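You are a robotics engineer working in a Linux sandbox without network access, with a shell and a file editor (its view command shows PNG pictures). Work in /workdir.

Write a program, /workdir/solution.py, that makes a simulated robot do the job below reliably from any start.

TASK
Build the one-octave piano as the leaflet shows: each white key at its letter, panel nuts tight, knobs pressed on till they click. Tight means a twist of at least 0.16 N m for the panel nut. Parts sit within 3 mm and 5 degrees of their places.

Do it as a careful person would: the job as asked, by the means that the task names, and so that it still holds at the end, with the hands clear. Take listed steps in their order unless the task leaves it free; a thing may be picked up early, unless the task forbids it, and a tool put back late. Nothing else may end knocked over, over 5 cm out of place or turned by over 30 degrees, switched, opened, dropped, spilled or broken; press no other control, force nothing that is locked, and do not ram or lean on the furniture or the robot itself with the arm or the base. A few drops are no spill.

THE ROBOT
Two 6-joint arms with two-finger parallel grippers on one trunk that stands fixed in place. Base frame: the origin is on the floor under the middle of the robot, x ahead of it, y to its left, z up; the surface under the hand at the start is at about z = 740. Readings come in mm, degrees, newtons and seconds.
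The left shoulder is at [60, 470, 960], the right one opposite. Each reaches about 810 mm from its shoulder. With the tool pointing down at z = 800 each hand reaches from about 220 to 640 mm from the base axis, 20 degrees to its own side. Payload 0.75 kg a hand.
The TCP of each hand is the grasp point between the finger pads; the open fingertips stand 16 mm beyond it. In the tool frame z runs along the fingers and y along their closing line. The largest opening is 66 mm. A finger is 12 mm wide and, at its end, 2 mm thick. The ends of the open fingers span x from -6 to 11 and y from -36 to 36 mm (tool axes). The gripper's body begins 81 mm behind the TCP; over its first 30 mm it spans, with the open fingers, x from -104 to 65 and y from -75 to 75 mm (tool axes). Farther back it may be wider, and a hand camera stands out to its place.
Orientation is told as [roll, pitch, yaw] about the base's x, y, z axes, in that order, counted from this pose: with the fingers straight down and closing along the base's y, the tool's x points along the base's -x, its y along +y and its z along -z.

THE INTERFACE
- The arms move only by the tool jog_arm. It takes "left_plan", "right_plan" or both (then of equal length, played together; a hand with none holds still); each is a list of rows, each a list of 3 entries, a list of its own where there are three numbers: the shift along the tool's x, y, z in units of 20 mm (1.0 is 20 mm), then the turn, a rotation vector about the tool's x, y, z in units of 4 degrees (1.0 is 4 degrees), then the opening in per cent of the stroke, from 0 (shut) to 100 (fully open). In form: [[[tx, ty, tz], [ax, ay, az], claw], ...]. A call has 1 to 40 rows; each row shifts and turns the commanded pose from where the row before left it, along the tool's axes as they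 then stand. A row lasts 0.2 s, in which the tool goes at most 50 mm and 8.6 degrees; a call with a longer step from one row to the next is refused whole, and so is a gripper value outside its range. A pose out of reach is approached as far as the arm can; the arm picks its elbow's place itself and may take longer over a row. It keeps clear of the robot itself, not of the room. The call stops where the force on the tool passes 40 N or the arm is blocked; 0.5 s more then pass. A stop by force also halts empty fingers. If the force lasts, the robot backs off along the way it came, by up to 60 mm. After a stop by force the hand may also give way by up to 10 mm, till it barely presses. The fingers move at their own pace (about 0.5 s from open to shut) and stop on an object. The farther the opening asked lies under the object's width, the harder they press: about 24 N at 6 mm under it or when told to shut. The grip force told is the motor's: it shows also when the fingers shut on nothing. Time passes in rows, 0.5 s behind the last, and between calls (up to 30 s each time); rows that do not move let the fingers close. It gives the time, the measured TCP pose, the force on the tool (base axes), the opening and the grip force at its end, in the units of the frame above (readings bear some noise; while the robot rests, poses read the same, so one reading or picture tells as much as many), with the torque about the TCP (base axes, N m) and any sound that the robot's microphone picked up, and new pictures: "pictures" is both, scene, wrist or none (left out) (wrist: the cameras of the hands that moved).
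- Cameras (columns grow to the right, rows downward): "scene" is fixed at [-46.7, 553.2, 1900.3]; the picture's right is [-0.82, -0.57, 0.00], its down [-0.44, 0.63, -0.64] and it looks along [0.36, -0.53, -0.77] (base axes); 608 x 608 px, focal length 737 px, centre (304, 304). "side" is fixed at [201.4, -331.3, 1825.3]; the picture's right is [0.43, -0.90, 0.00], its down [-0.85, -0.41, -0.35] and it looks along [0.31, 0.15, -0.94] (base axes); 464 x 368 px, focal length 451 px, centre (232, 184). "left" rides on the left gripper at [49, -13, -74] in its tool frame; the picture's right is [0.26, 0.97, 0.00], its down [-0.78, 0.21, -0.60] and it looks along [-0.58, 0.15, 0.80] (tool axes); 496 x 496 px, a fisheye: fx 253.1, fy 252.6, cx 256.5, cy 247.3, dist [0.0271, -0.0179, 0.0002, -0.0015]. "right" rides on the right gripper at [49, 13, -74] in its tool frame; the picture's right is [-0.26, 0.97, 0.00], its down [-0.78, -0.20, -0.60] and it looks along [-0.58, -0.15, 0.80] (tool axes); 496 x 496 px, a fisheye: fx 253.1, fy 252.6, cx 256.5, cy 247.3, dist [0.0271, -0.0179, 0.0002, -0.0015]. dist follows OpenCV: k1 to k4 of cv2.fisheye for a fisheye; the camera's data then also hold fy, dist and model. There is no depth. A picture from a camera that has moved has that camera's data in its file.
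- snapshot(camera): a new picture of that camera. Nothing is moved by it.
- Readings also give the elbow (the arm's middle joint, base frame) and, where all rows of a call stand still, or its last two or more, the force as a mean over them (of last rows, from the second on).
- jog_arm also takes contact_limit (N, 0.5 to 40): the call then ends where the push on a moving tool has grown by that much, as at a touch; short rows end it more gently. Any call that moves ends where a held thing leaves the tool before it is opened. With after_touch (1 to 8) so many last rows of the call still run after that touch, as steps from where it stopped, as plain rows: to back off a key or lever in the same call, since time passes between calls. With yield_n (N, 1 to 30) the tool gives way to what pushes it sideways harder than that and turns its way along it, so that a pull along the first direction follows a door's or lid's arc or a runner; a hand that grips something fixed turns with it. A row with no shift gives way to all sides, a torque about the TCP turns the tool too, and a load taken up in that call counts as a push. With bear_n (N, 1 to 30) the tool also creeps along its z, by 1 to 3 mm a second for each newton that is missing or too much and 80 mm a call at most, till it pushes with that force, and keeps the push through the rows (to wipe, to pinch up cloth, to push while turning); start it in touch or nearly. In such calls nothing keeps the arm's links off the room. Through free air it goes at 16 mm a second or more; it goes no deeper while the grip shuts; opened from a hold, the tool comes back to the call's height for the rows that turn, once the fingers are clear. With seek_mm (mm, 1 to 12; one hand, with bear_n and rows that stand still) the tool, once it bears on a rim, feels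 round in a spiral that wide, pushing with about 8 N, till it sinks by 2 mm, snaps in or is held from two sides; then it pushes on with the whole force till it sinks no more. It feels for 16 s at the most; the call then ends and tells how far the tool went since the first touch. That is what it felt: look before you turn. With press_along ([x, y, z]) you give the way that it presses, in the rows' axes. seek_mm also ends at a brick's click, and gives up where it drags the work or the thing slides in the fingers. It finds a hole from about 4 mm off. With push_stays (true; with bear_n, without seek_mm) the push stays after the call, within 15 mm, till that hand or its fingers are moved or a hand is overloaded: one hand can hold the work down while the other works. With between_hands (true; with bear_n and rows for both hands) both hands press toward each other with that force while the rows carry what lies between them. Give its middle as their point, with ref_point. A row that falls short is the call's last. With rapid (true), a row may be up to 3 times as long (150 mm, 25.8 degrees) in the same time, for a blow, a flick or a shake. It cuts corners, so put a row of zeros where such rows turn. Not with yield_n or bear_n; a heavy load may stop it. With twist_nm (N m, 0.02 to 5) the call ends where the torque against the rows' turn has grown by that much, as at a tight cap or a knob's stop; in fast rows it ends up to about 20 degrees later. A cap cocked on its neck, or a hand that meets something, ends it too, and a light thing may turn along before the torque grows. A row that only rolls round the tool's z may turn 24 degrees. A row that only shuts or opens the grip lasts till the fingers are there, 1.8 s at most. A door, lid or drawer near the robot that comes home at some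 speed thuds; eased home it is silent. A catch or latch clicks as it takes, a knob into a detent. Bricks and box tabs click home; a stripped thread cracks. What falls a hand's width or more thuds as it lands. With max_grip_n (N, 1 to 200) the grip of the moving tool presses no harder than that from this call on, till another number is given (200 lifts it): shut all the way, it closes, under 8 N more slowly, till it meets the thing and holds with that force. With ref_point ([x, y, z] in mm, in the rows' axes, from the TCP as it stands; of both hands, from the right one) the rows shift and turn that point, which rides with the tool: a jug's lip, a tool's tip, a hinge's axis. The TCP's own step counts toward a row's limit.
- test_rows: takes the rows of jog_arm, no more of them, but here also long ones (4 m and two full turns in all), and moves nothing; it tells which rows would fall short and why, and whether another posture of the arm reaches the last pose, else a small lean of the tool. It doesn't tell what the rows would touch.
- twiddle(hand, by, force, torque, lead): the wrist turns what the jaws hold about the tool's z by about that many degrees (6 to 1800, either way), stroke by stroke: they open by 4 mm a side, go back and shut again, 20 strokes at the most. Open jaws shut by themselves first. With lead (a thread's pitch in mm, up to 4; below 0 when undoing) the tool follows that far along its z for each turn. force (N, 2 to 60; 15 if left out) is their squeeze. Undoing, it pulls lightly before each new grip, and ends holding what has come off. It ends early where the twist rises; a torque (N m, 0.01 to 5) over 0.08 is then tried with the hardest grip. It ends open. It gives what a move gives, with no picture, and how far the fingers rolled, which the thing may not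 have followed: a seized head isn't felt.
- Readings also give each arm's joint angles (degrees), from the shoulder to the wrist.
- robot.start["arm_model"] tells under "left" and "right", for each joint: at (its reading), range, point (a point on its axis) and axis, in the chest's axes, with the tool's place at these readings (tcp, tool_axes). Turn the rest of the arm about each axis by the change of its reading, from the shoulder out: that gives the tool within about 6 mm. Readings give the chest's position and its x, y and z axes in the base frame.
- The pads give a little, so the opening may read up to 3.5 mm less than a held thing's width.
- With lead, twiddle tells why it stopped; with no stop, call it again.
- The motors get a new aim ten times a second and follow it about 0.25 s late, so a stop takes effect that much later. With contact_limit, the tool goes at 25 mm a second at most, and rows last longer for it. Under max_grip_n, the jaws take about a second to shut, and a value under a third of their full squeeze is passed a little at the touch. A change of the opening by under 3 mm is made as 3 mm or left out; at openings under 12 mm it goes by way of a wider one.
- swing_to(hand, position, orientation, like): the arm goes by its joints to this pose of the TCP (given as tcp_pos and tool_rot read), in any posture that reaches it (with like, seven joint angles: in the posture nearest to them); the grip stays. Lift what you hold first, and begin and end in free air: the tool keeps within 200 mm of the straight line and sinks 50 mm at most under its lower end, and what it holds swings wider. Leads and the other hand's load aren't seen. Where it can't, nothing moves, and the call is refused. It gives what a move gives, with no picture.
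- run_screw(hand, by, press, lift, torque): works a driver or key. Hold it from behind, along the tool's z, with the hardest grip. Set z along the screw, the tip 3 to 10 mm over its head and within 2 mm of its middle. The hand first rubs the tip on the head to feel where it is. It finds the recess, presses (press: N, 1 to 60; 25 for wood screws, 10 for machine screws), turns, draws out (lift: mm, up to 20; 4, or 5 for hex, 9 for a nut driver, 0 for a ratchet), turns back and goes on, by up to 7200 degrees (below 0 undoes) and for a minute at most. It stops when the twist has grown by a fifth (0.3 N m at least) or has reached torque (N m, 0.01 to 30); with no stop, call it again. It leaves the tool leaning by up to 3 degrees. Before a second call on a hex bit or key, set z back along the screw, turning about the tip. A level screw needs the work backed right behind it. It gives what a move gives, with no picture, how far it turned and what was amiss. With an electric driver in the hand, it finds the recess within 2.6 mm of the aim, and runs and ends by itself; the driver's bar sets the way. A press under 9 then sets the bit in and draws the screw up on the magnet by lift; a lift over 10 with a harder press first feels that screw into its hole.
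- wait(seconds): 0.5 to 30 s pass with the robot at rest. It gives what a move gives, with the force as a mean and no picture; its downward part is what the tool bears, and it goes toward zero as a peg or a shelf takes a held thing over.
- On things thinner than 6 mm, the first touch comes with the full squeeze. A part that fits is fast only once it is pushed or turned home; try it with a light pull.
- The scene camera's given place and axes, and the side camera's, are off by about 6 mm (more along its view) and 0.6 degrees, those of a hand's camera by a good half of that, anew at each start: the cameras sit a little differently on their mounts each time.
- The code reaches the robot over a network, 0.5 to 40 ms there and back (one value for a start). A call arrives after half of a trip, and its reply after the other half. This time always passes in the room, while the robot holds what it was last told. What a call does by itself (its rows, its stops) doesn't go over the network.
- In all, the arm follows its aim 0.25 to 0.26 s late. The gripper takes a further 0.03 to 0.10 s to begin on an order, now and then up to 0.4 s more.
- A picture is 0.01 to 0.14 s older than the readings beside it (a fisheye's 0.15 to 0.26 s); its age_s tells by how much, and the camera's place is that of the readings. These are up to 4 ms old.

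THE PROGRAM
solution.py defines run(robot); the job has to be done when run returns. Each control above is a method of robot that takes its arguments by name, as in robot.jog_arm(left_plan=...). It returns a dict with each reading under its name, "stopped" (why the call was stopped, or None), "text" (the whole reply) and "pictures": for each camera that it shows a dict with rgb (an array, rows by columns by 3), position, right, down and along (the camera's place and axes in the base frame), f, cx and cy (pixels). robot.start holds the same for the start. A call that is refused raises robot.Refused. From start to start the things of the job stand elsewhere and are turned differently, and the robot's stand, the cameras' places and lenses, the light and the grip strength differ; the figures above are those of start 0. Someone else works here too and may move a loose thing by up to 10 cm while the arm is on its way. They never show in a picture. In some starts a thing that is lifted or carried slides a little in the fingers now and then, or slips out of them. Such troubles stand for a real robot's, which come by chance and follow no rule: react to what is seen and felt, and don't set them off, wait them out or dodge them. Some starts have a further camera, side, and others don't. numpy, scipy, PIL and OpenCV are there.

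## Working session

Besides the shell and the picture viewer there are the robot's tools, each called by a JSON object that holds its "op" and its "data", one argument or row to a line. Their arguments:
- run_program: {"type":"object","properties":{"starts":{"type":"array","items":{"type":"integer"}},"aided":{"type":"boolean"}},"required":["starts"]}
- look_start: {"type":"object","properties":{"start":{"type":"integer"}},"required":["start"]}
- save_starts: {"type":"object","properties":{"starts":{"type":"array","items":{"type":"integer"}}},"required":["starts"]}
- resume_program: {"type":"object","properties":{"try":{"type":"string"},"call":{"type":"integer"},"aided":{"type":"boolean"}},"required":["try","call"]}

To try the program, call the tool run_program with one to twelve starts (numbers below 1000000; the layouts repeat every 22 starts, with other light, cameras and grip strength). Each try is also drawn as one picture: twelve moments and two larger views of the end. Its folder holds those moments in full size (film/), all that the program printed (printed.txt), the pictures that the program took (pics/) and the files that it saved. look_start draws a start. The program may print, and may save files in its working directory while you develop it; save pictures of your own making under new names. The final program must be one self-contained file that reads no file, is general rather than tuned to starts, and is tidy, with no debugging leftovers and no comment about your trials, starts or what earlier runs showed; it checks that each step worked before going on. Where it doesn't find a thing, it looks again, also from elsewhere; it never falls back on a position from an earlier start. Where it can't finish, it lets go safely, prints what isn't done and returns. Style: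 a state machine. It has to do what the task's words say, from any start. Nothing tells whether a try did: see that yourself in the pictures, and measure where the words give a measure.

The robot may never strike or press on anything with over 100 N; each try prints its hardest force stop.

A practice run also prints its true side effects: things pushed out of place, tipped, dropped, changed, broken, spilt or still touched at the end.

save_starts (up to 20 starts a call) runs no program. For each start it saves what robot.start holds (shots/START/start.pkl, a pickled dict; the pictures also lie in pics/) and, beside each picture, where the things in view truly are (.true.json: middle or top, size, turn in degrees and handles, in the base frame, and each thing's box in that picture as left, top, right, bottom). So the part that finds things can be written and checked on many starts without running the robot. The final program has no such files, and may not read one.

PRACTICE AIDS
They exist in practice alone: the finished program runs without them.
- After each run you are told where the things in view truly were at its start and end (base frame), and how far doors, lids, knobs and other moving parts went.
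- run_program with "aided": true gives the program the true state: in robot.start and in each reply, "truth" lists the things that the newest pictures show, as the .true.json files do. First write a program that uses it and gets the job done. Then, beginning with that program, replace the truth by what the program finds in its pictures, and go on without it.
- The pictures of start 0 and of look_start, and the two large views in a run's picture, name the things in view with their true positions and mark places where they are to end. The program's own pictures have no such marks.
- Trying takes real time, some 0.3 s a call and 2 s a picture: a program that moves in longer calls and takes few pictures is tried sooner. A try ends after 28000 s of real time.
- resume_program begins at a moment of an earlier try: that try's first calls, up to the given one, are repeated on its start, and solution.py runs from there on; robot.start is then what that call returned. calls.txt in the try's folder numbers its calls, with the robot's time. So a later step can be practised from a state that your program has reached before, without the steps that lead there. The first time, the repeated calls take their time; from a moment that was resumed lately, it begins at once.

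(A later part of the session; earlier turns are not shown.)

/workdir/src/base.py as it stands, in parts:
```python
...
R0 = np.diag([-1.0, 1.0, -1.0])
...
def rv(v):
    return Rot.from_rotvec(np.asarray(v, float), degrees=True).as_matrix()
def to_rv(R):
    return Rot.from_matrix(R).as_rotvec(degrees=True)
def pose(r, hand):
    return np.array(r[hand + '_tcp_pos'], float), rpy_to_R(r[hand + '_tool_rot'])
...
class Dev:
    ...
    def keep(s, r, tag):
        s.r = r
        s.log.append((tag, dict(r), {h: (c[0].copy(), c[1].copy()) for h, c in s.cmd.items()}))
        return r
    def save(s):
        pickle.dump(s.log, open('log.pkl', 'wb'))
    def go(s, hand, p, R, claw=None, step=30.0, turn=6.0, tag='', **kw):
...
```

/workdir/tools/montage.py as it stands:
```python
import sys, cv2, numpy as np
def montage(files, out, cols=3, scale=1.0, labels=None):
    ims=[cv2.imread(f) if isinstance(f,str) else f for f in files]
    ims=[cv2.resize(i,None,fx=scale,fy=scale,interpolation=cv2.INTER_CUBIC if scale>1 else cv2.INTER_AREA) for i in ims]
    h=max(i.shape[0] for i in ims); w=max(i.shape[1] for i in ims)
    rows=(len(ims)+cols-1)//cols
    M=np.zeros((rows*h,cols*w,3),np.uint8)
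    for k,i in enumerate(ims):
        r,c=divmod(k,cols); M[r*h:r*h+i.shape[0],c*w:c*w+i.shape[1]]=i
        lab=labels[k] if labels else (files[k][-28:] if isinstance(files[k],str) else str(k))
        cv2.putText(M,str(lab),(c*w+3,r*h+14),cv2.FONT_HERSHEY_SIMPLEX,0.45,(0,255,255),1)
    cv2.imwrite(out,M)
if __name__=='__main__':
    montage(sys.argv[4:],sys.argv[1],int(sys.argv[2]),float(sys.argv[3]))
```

View /workdir/tmp/m1.png

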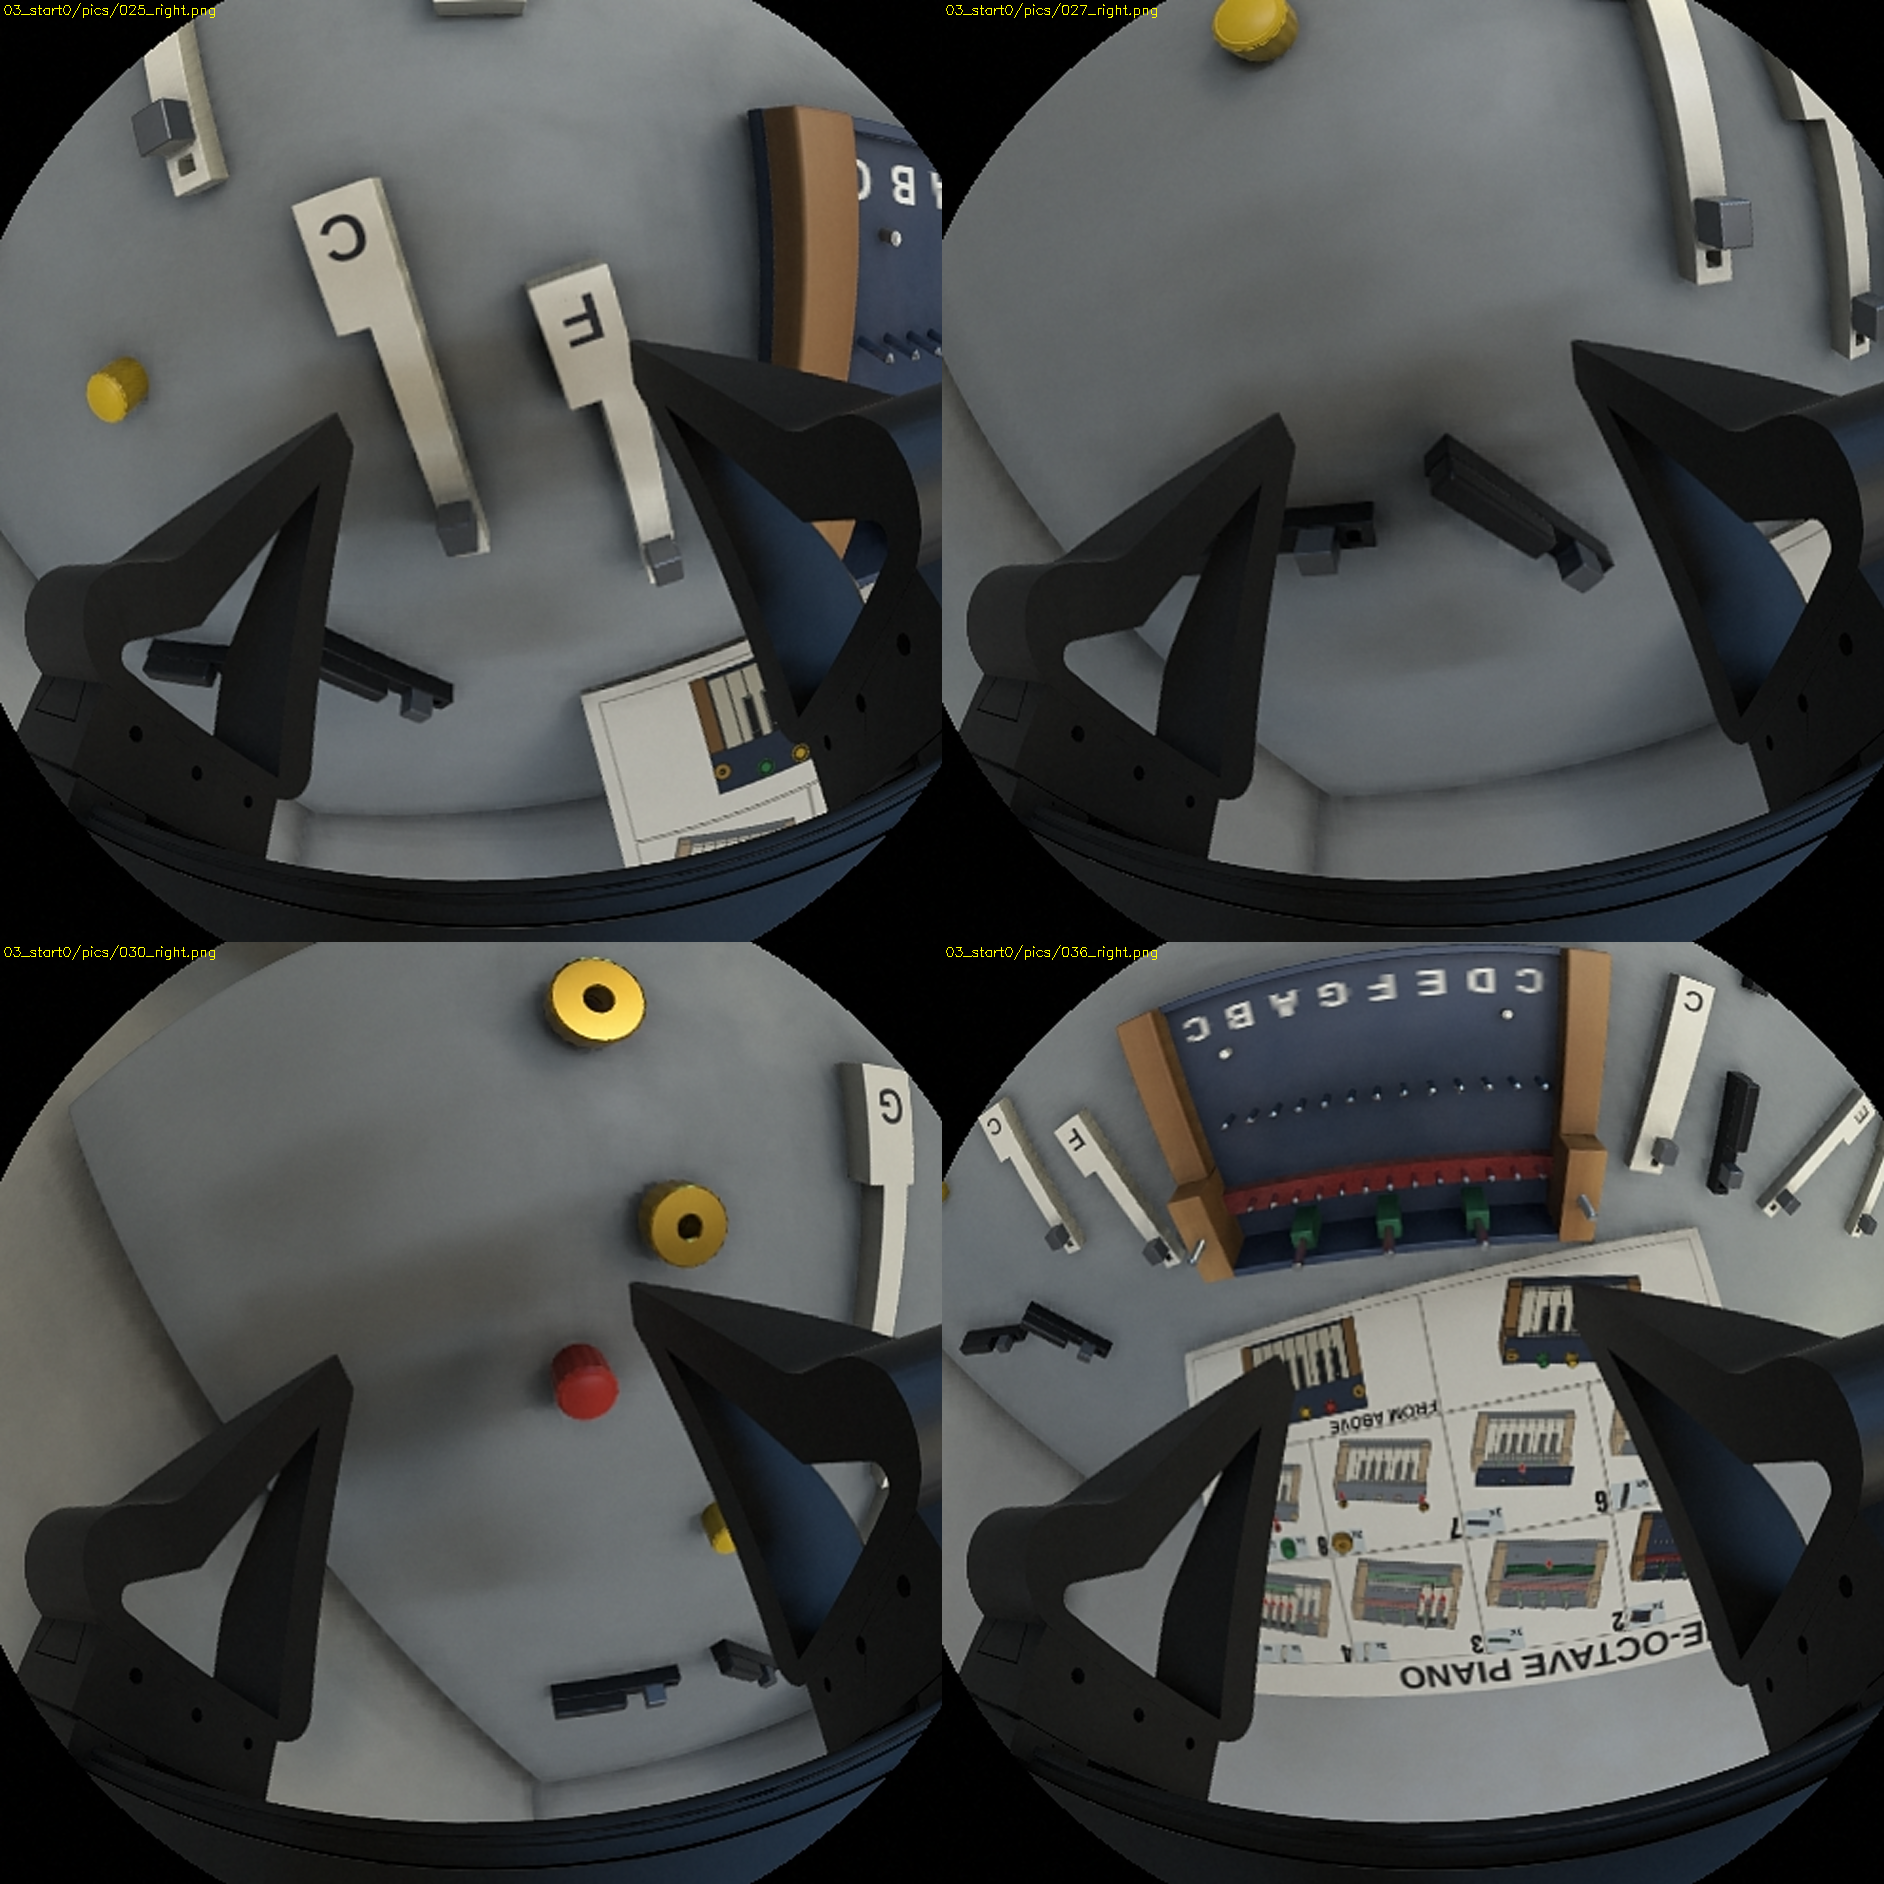

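View /workdir/runs/003_start0/film.png

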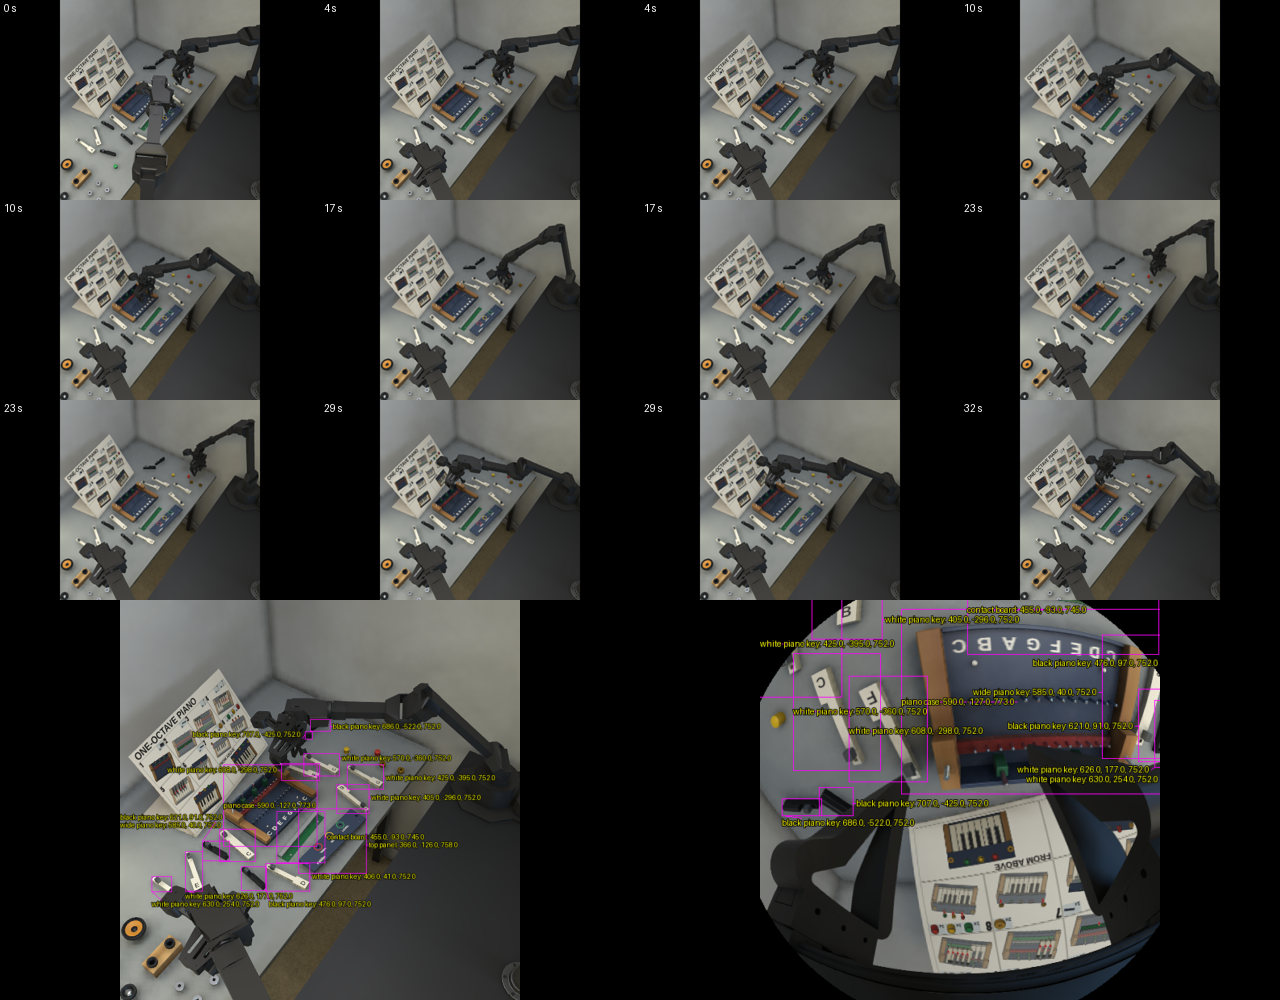

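```bash
cd /workdir; python3 tools/montage.py tmp/m1.png 4 1.0 shots/{6,7,8,9,10,11,12,13,14,15,16,17,18,19,20,21}/pics/000_side.png;  python3 tools/montage.py tmp/m2.png 3 1.0 shots/{12,16,17,18,13,21}/pics/000_scene.png
```

```text
(no output)
```

View /workdir/tmp/m1.png

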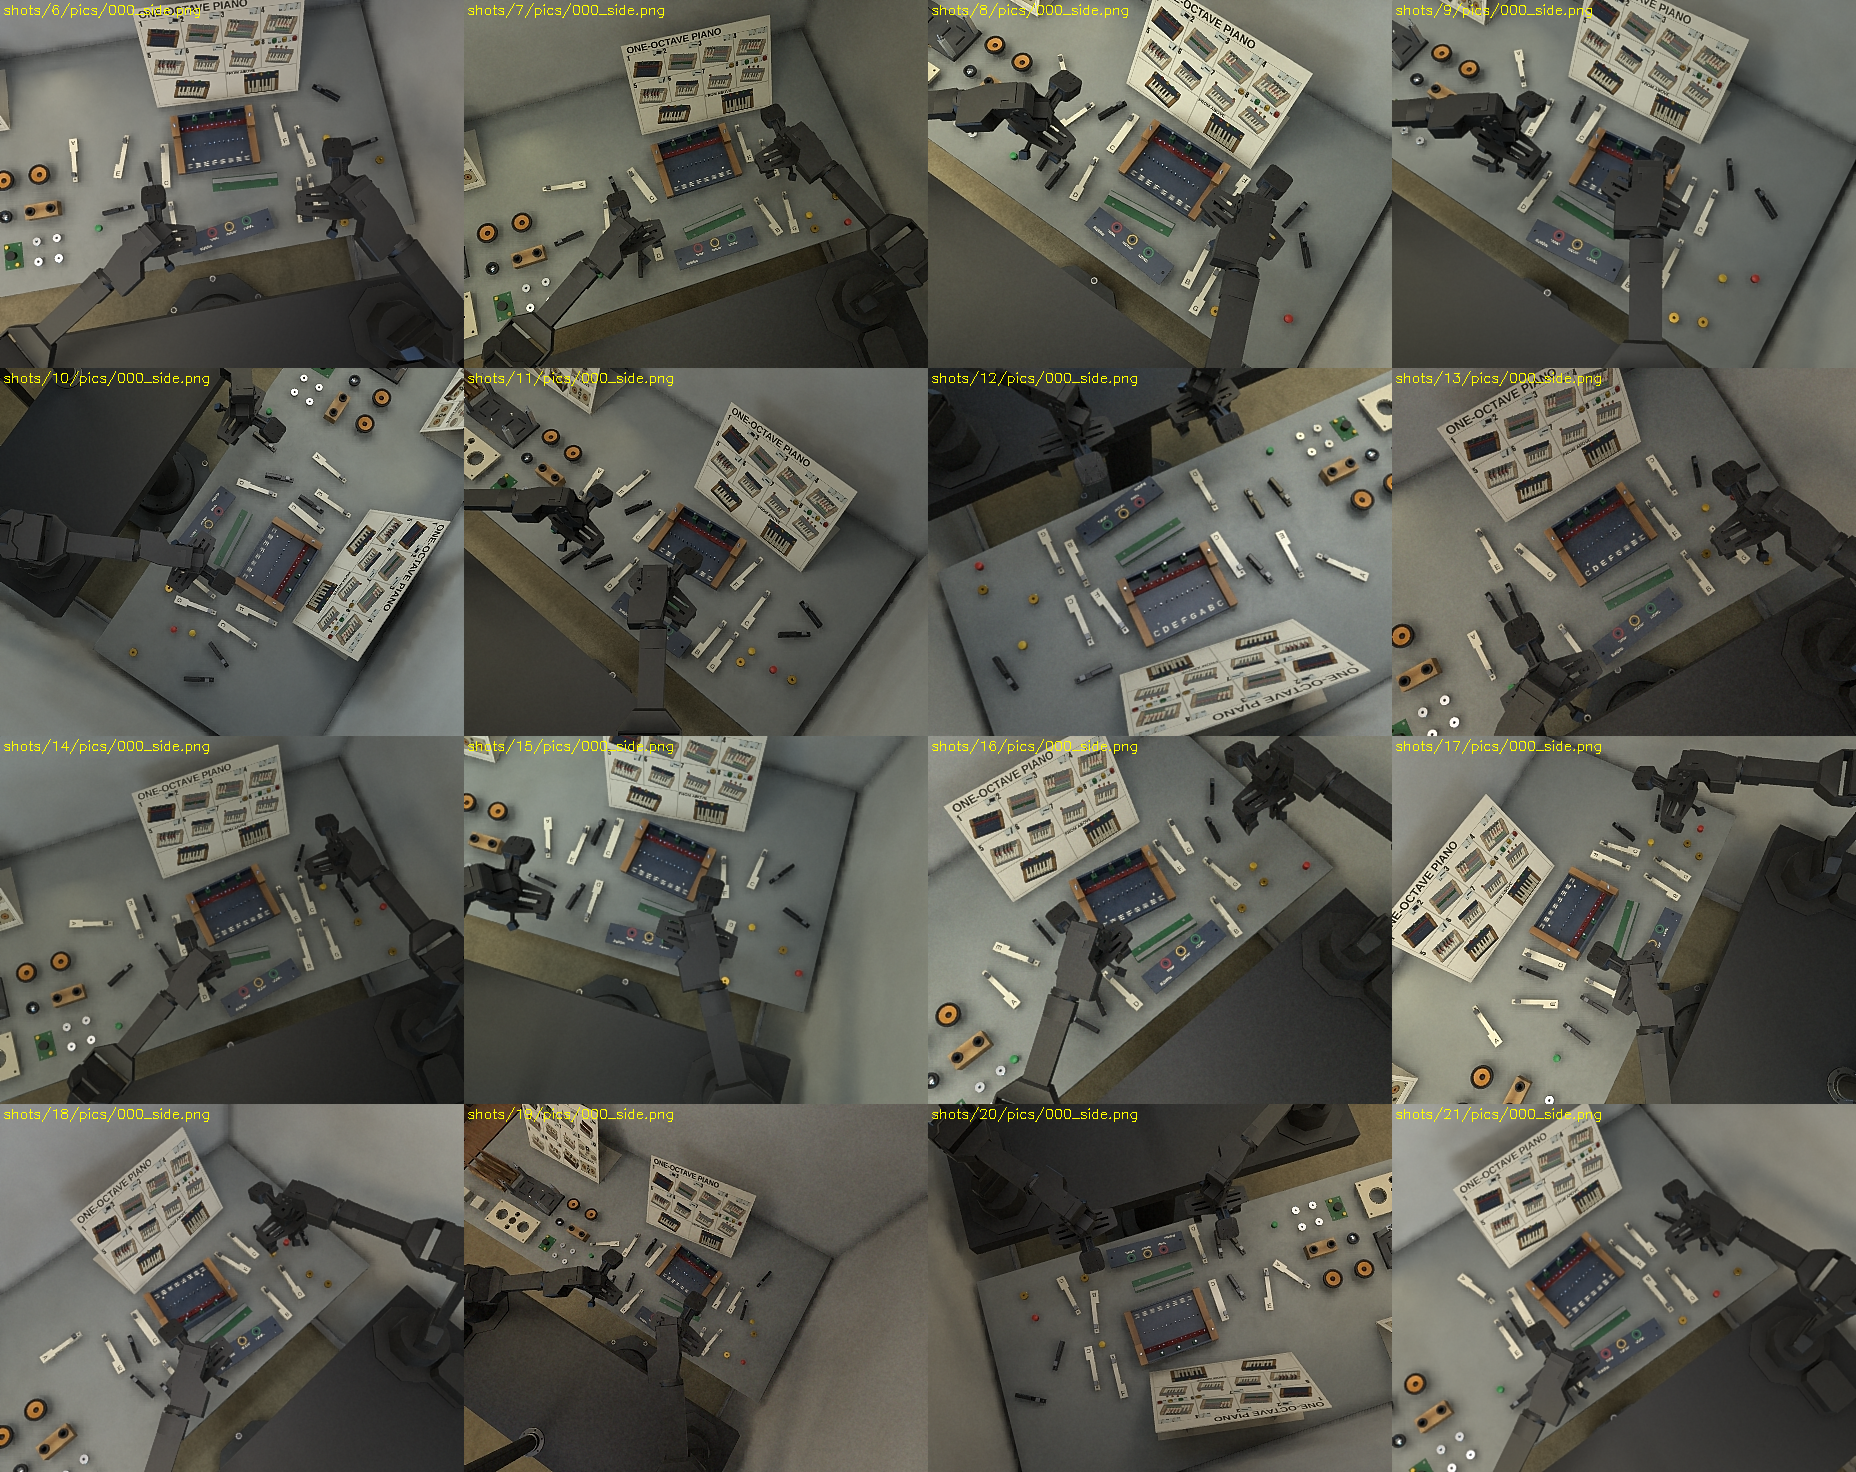

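View /workdir/tmp/m2.png

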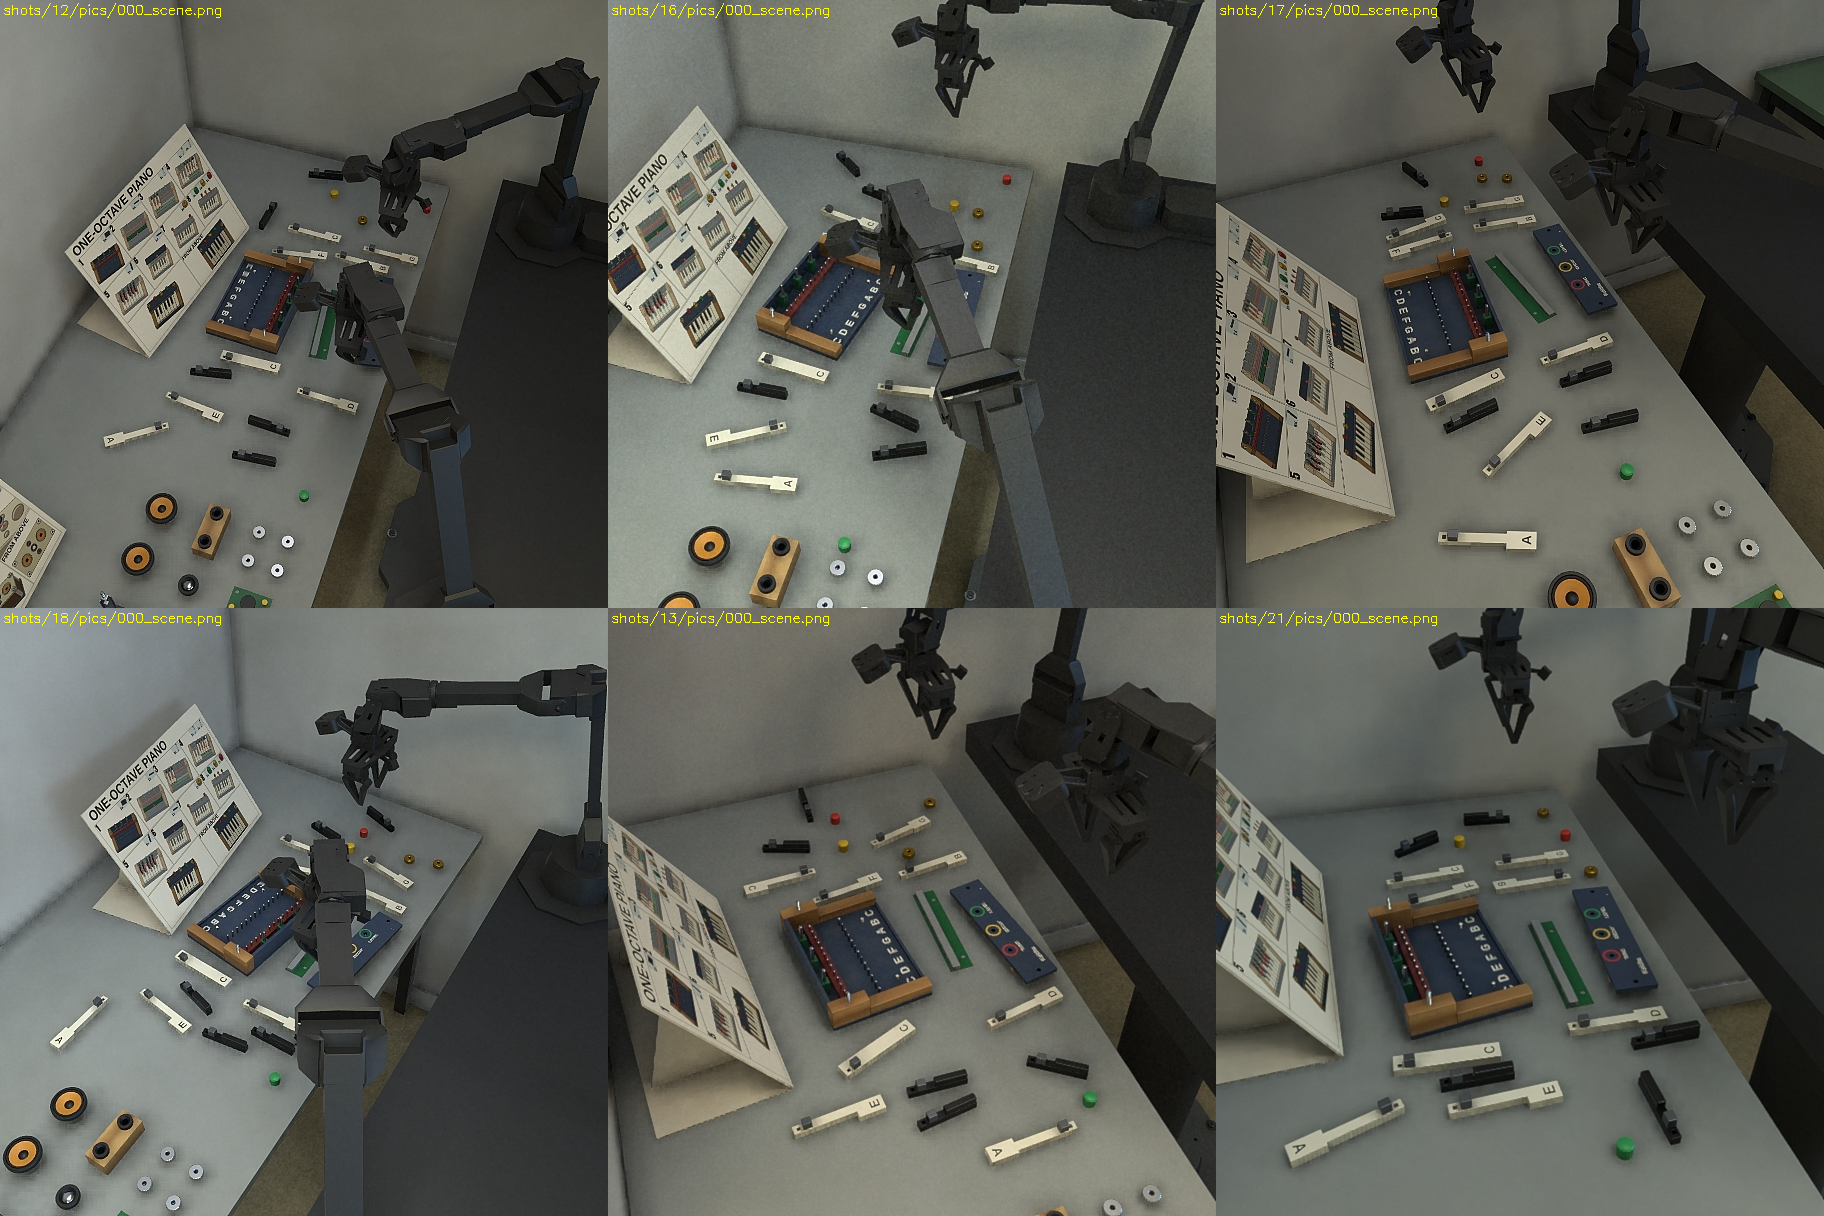

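```bash
cd /workdir; cat > tools/chk_fk.py <<'EOF'
import sys; sys.path.insert(0,'/workdir/src')
from base import *
def fk(m,q):
    R=np.eye(3); t=np.zeros(3)
    for a,p,ax,qq in zip(m['at'],m['point'],m['axis'],q):
        ax=np.array(ax); p=np.array(p)
        if np.linalg.norm(ax)<.5: continue
        Rj=rv(ax/np.linalg.norm(ax)*(qq-a))
        t=t+R@(p-Rj@p); R=R@Rj
    return R@np.array(m['tcp'])+t, R@np.array(m['tool_axes']).T, R,t
for s in (0,1,2):
  d=pickle.load(open(f'/workdir/shots/{s}/start.pkl','rb'))
  for h in ('left','right'):
    m=d['arm_model'][h]
    p,R,_,_=fk(m,[0]*7); print(h,np.round(p,2),np.round(R,3).tolist())
    R=np.eye(3); t=np.zeros(3)
    for a,p,ax in zip(m['at'],m['point'],m['axis']):
        ax=np.array(ax); p=np.array(p)
        if np.linalg.norm(ax)<.5: continue
        print('    ',np.round(R@p+t,2),np.round(R@ax,3))
        Rj=rv(ax/np.linalg.norm(ax)*(0-a))
        t=t+R@(p-Rj@p); R=R@Rj
L=pickle.load(open('/workdir/runs/003_start0/log.pkl','rb'))
m=L[0][1]['arm_model']['right']
for tag,r,c in L:
    if 'right_tcp_pos' in r:
        p,R,_,_=fk(m,r['right_joint angles']); pm,Rm=pose(r,'right')
        print(np.round(p+[0,0,960]-pm,1),np.round(to_rv(R@Rm.T),2), r['chest position'])
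    else: print(r.keys())
EOF
python3 tools/chk_fk.py | head -80; python3 - <<'EOF'
import cv2,numpy as np
a=cv2.imread('/workdir/runs/003_start0/pics/036_right.png')[::-1,::-1]
b=cv2.imread('/workdir/runs/003_start0/pics/011_right.png')[::-1,::-1]
A=cv2.resize(a[90:320,100:380],None,fx=3.4,fy=3.4,interpolation=cv2.INTER_CUBIC)
B=cv2.resize(b[20:250,70:350],None,fx=3.4,fy=3.4,interpolation=cv2.INTER_CUBIC)
cv2.imwrite('/workdir/tmp/a.png',np.hstack([A,B]))
EOF
```

```text
left [119.52 470.   799.71] [[1.0, 0.001, -0.001], [-0.001, 1.0, 0.0], [0.001, 0.0, 1.0]]
     [ 60.  470.  -48.1] [ 0.  0. -1.]
     [ 60. 470.   0.] [-0.  1.  0.]
     [119.54 470.01 300.03] [-0.  1.  0.]
     [119.62 469.99 499.98] [-0. -0. -1.]
     [119.62 470.03 599.98] [-0.  1.  0.]
     [119.55 470.03 704.7 ] [-0. -0. -1.]
right [ 119.39 -469.98  799.79] [[1.0, -0.001, -0.001], [0.001, 1.0, -0.0], [0.001, -0.0, 1.0]]
     [  60. -470.  -48.] [0. 0. 1.]
     [  60. -470.    0.] [0. 1. 0.]
     [ 119.55 -469.99  300.04] [0. 1. 0.]
     [ 119.57 -470.01  500.04] [-0. -0.  1.]
     [ 119.54 -470.02  599.97] [ 0.  1. -0.]
     [ 119.48 -469.97  704.78] [-0.  0.  1.]
left [119.51 470.01 799.71] [[1.0, 0.001, -0.001], [-0.001, 1.0, -0.0], [0.001, -0.0, 1.0]]
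     [ 60.  470.  -48.1] [ 0.  0. -1.]
     [ 60. 470.   0.] [-0.  1.  0.]
     [119.57 470.   300.03] [-0.  1. -0.]
     [119.59 470.08 499.97] [-0. -0. -1.]
     [119.56 470.05 599.97] [-0.  1.  0.]
     [119.59 470.04 704.69] [-0.  0. -1.]
right [ 119.51 -469.98  799.83] [[1.0, -0.001, -0.001], [0.001, 1.0, 0.0], [0.001, -0.0, 1.0]]
     [  60. -470.  -48.] [0. 0. 1.]
     [  60. -470.    0.] [-0.  1.  0.]
     [ 119.57 -470.03  300.04] [-0.  1.  0.]
     [ 119.63 -470.01  499.97] [-0.  0.  1.]
     [ 119.57 -469.99  600.02] [0. 1. 0.]
     [ 119.54 -470.02  704.83] [-0.  0.  1.]
left [119.6  469.94 799.83] [[1.0, 0.001, -0.001], [-0.001, 1.0, -0.0], [0.001, -0.0, 1.0]]
     [ 60.  470.  -48.1] [ 0.  0. -1.]
     [ 60. 470.   0.] [-0.  1.  0.]
     [119.52 469.99 300.02] [-0.  1. -0.]
     [119.57 469.95 500.03] [-0.  0. -1.]
     [119.6  470.01 600.09] [-0.  1.  0.]
     [119.7  469.95 704.81] [ 0.  0. -1.]
right [ 119.52 -470.01  799.75] [[1.0, -0.001, -0.001], [0.001, 1.0, 0.0], [0.001, -0.0, 1.0]]
     [  60. -470.  -48.] [0. 0. 1.]
     [  60. -470.    0.] [0. 1. 0.]
     [ 119.54 -470.01  300.05] [0. 1. 0.]
     [ 119.58 -469.95  500.01] [-0.  0.  1.]
     [ 119.56 -469.95  600.03] [ 0.  1. -0.]
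     [ 119.57 -470.04  704.84] [0. 0. 1.]
[ 0.1 -0.4  0.2] [-0.   -0.03 -0.05] [0.1, -0.1, 959.6]
[ 0.3 -0.3  0.2] [-0.   -0.03 -0.05] [0.1, -0.1, 959.6]
[ 0.3 -0.3  0.2] [-0.   -0.03 -0.05] [0.1, -0.1, 959.6]
[ 0.3 -0.3  0.2] [-0.   -0.03 -0.05] [0.1, -0.1, 959.6]
dict_keys(['stopped', 'text', 'taken', 'truth', 'pictures'])
dict_keys(['stopped', 'text', 'taken', 'truth', 'pictures'])
[-0.1  0.3 -0.3] [0.06 0.08 0.01] [0.1, -0.1, 959.6]
dict_keys(['stopped', 'text', 'taken', 'truth', 'pictures'])
[-0.2  0.1 -0. ] [0.01 0.07 0.02] [0.1, -0.1, 959.6]
dict_keys(['stopped', 'text', 'taken', 'truth', 'pictures'])
[-0.1 -0.3 -0.2] [-0.04  0.06 -0.03] [0.1, -0.1, 959.6]
dict_keys(['stopped', 'text', 'taken', 'truth', 'pictures'])
[-0.   0.3  0. ] [0.04 0.03 0.06] [0.1, -0.1, 959.6]
dict_keys(['stopped', 'text', 'taken', 'truth', 'pictures'])
[ 0.2  0.2 -0.1] [-0.01  0.   -0.01] [0.1, -0.1, 959.6]
dict_keys(['stopped', 'text', 'taken', 'truth', 'pictures'])
[-0.1  0.1 -0.1] [-0.01 -0.05  0.06] [0.1, -0.1, 959.6]
dict_keys(['stopped', 'text', 'taken', 'truth', 'pictures'])
[-0.3 -0.3  0.1] [-0.06  0.01 -0.05] [0.1, -0.1, 959.6]
dict_keys(['stopped', 'text', 'taken', 'truth', 'pictures'])
[0.2 0.  0.1] [ 0.01  0.01 -0.11] [0.1, -0.1, 959.6]
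dict_keys(['stopped', 'text', 'taken', 'truth', 'pictures'])
[0.3 0.2 0.8] [ 0.07 -0.13  0.03] [0.1, -0.1, 959.6]
dict_keys(['stopped', 'text', 'taken', 'truth', 'pictures'])
[ 0.2 -0.5  0.4] [-0.01 -0.03 -0.06] [0.1, -0.1, 959.6]
dict_keys(['stopped', 'text', 'taken', 'truth', 'pictures'])
[-0.2 -0.4 -0.4] [-0.    0.01 -0.01] [0.1, -0.1, 959.6]
dict_keys(['stopped', 'text', 'taken', 'truth', 'pictures'])
[0.  0.3 0.2] [ 0.08 -0.09  0.05] [0.1, -0.1, 959.6]
[-0.1  0.1  0.2] [0.07 0.03 0.01] [0.1, -0.1, 959.6]
dict_keys(['stopped', 'text', 'taken', 'truth', 'pictures'])
[ 0.2 -0.3 -0.6] [ 0.02  0.01 -0.02] [0.1, -0.1, 959.6]
dict_keys(['stopped', 'text', 'taken', 'truth', 'pictures'])
[-0.1  0.2  0.5] [ 0.01  0.04 -0.07] [0.1, -0.1, 959.6]
dict_keys(['stopped', 'text', 'taken', 'truth', 'pictures'])
[0.3 0.1 0.4] [ 0.01 -0.04  0.01] [0.1, -0.1, 959.6]
dict_keys(['stopped', 'text', 'taken', 'truth', 'pictures'])
```

View /workdir/tmp/a.png

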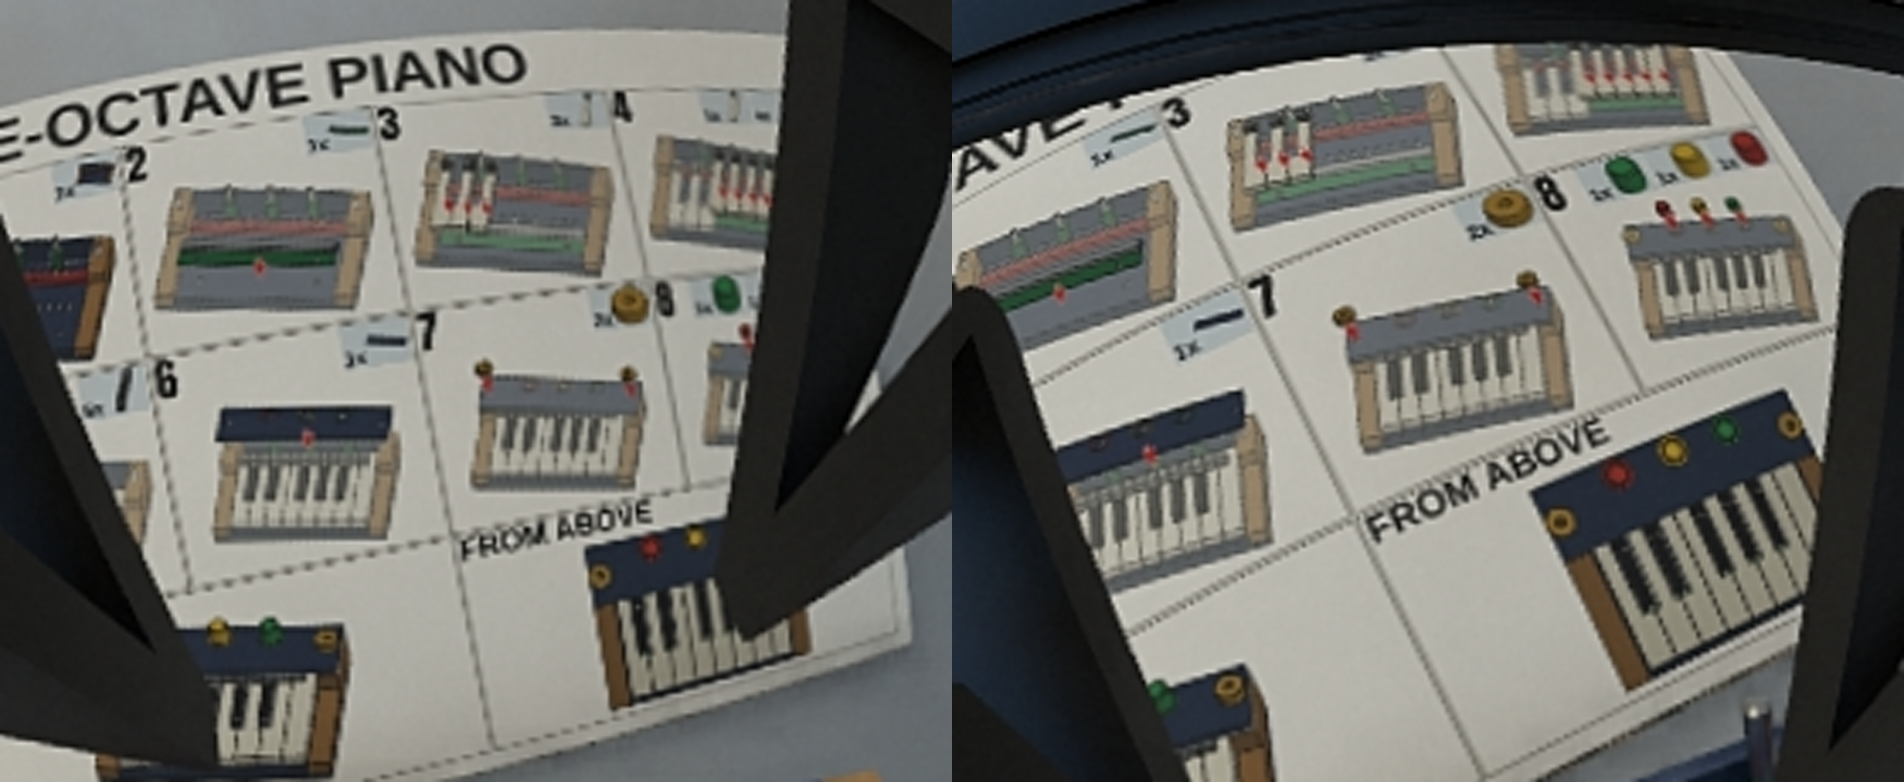

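```bash
cd /workdir; cat > src/kin.py <<'EOF'
SHOULDER = {'left': np.array([60.0, 470.0, 960.0]), 'right': np.array([60.0, -470.0, 960.0])}
UPPER = np.array([59.55, 0.0, 300.0]); FORE = 300.0; HAND = 199.8
def rz(a):
    c, s = math.cos(math.radians(a)), math.sin(math.radians(a))
    return np.array([[c, -s, 0], [s, c, 0], [0, 0, 1.0]])
def ry(a):
    c, s = math.cos(math.radians(a)), math.sin(math.radians(a))
    return np.array([[c, 0, s], [0, 1.0, 0], [-s, 0, c]])
def fk(hand, q):
    A = rz(q[0]) @ ry(q[1]); B = A @ ry(q[2]); R = B @ rz(q[3]) @ ry(q[4]) @ rz(q[5])
    return SHOULDER[hand] + A @ UPPER + B[:, 2] * FORE + R[:, 2] * HAND, R
def ik(hand, p, R):
    w = np.asarray(p) - R[:, 2] * HAND - SHOULDER[hand]
    d = np.linalg.norm(w); u = np.linalg.norm(UPPER); off = math.degrees(math.atan2(UPPER[0], UPPER[2]))
    c = (d * d - u * u - FORE * FORE) / (2 * u * FORE)
    if c > 1: return None
    bend = math.degrees(math.acos(c))
    q1 = math.degrees(math.atan2(w[1], w[0]))
    q2 = math.degrees(math.atan2(math.hypot(w[0], w[1]), w[2]) - math.acos((d * d + u * u - FORE * FORE) / (2 * d * u))) - off
    q3 = bend + off
    M = (rz(q1) @ ry(q2 + q3)).T @ R
    return np.array([q1, q2, q3, math.degrees(math.atan2(M[1, 2], M[0, 2])), math.degrees(math.acos(np.clip(M[2, 2], -1, 1))), math.degrees(math.atan2(M[2, 1], -M[2, 0]))])
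EOF
cat > src/e2.py <<'EOF'
def run(robot):
    D = Dev(robot)
    rng = np.random.default_rng(1)
    t0 = time.time()
    try:
        D.go('left', [300, 350, 1000], R0, tag='park')
        for c in ([400, -150, 840], [520, -300, 840]):
            c = np.array(c, float)
            D.go('right', c + [0, 0, 60], R0, tag='go')
            D.go('right', c, R0, tag='go')
            q = ik('right', c, R0)
            for j in range(6):
                for d in (0.5, 0.5, 1.0, -0.5, -0.5, -0.5, -0.5):
                    q[j] += d
                    D.go('right', *fk('right', q), tag='j%d' % j)
            for i in range(25):
                D.go('right', c + rng.normal(size=3) * 3, rv(rng.normal(size=3) * 0.7) @ R0, tag='rnd')
            D.keep(robot.wait(seconds=2), 'wait')
            D.keep(robot.wait(seconds=5), 'wait')
        print('real', time.time() - t0)
    finally:
        D.save()
EOF
cat src/base.py src/kin.py src/e2.py > solution.py
```

```text
(no output)
```

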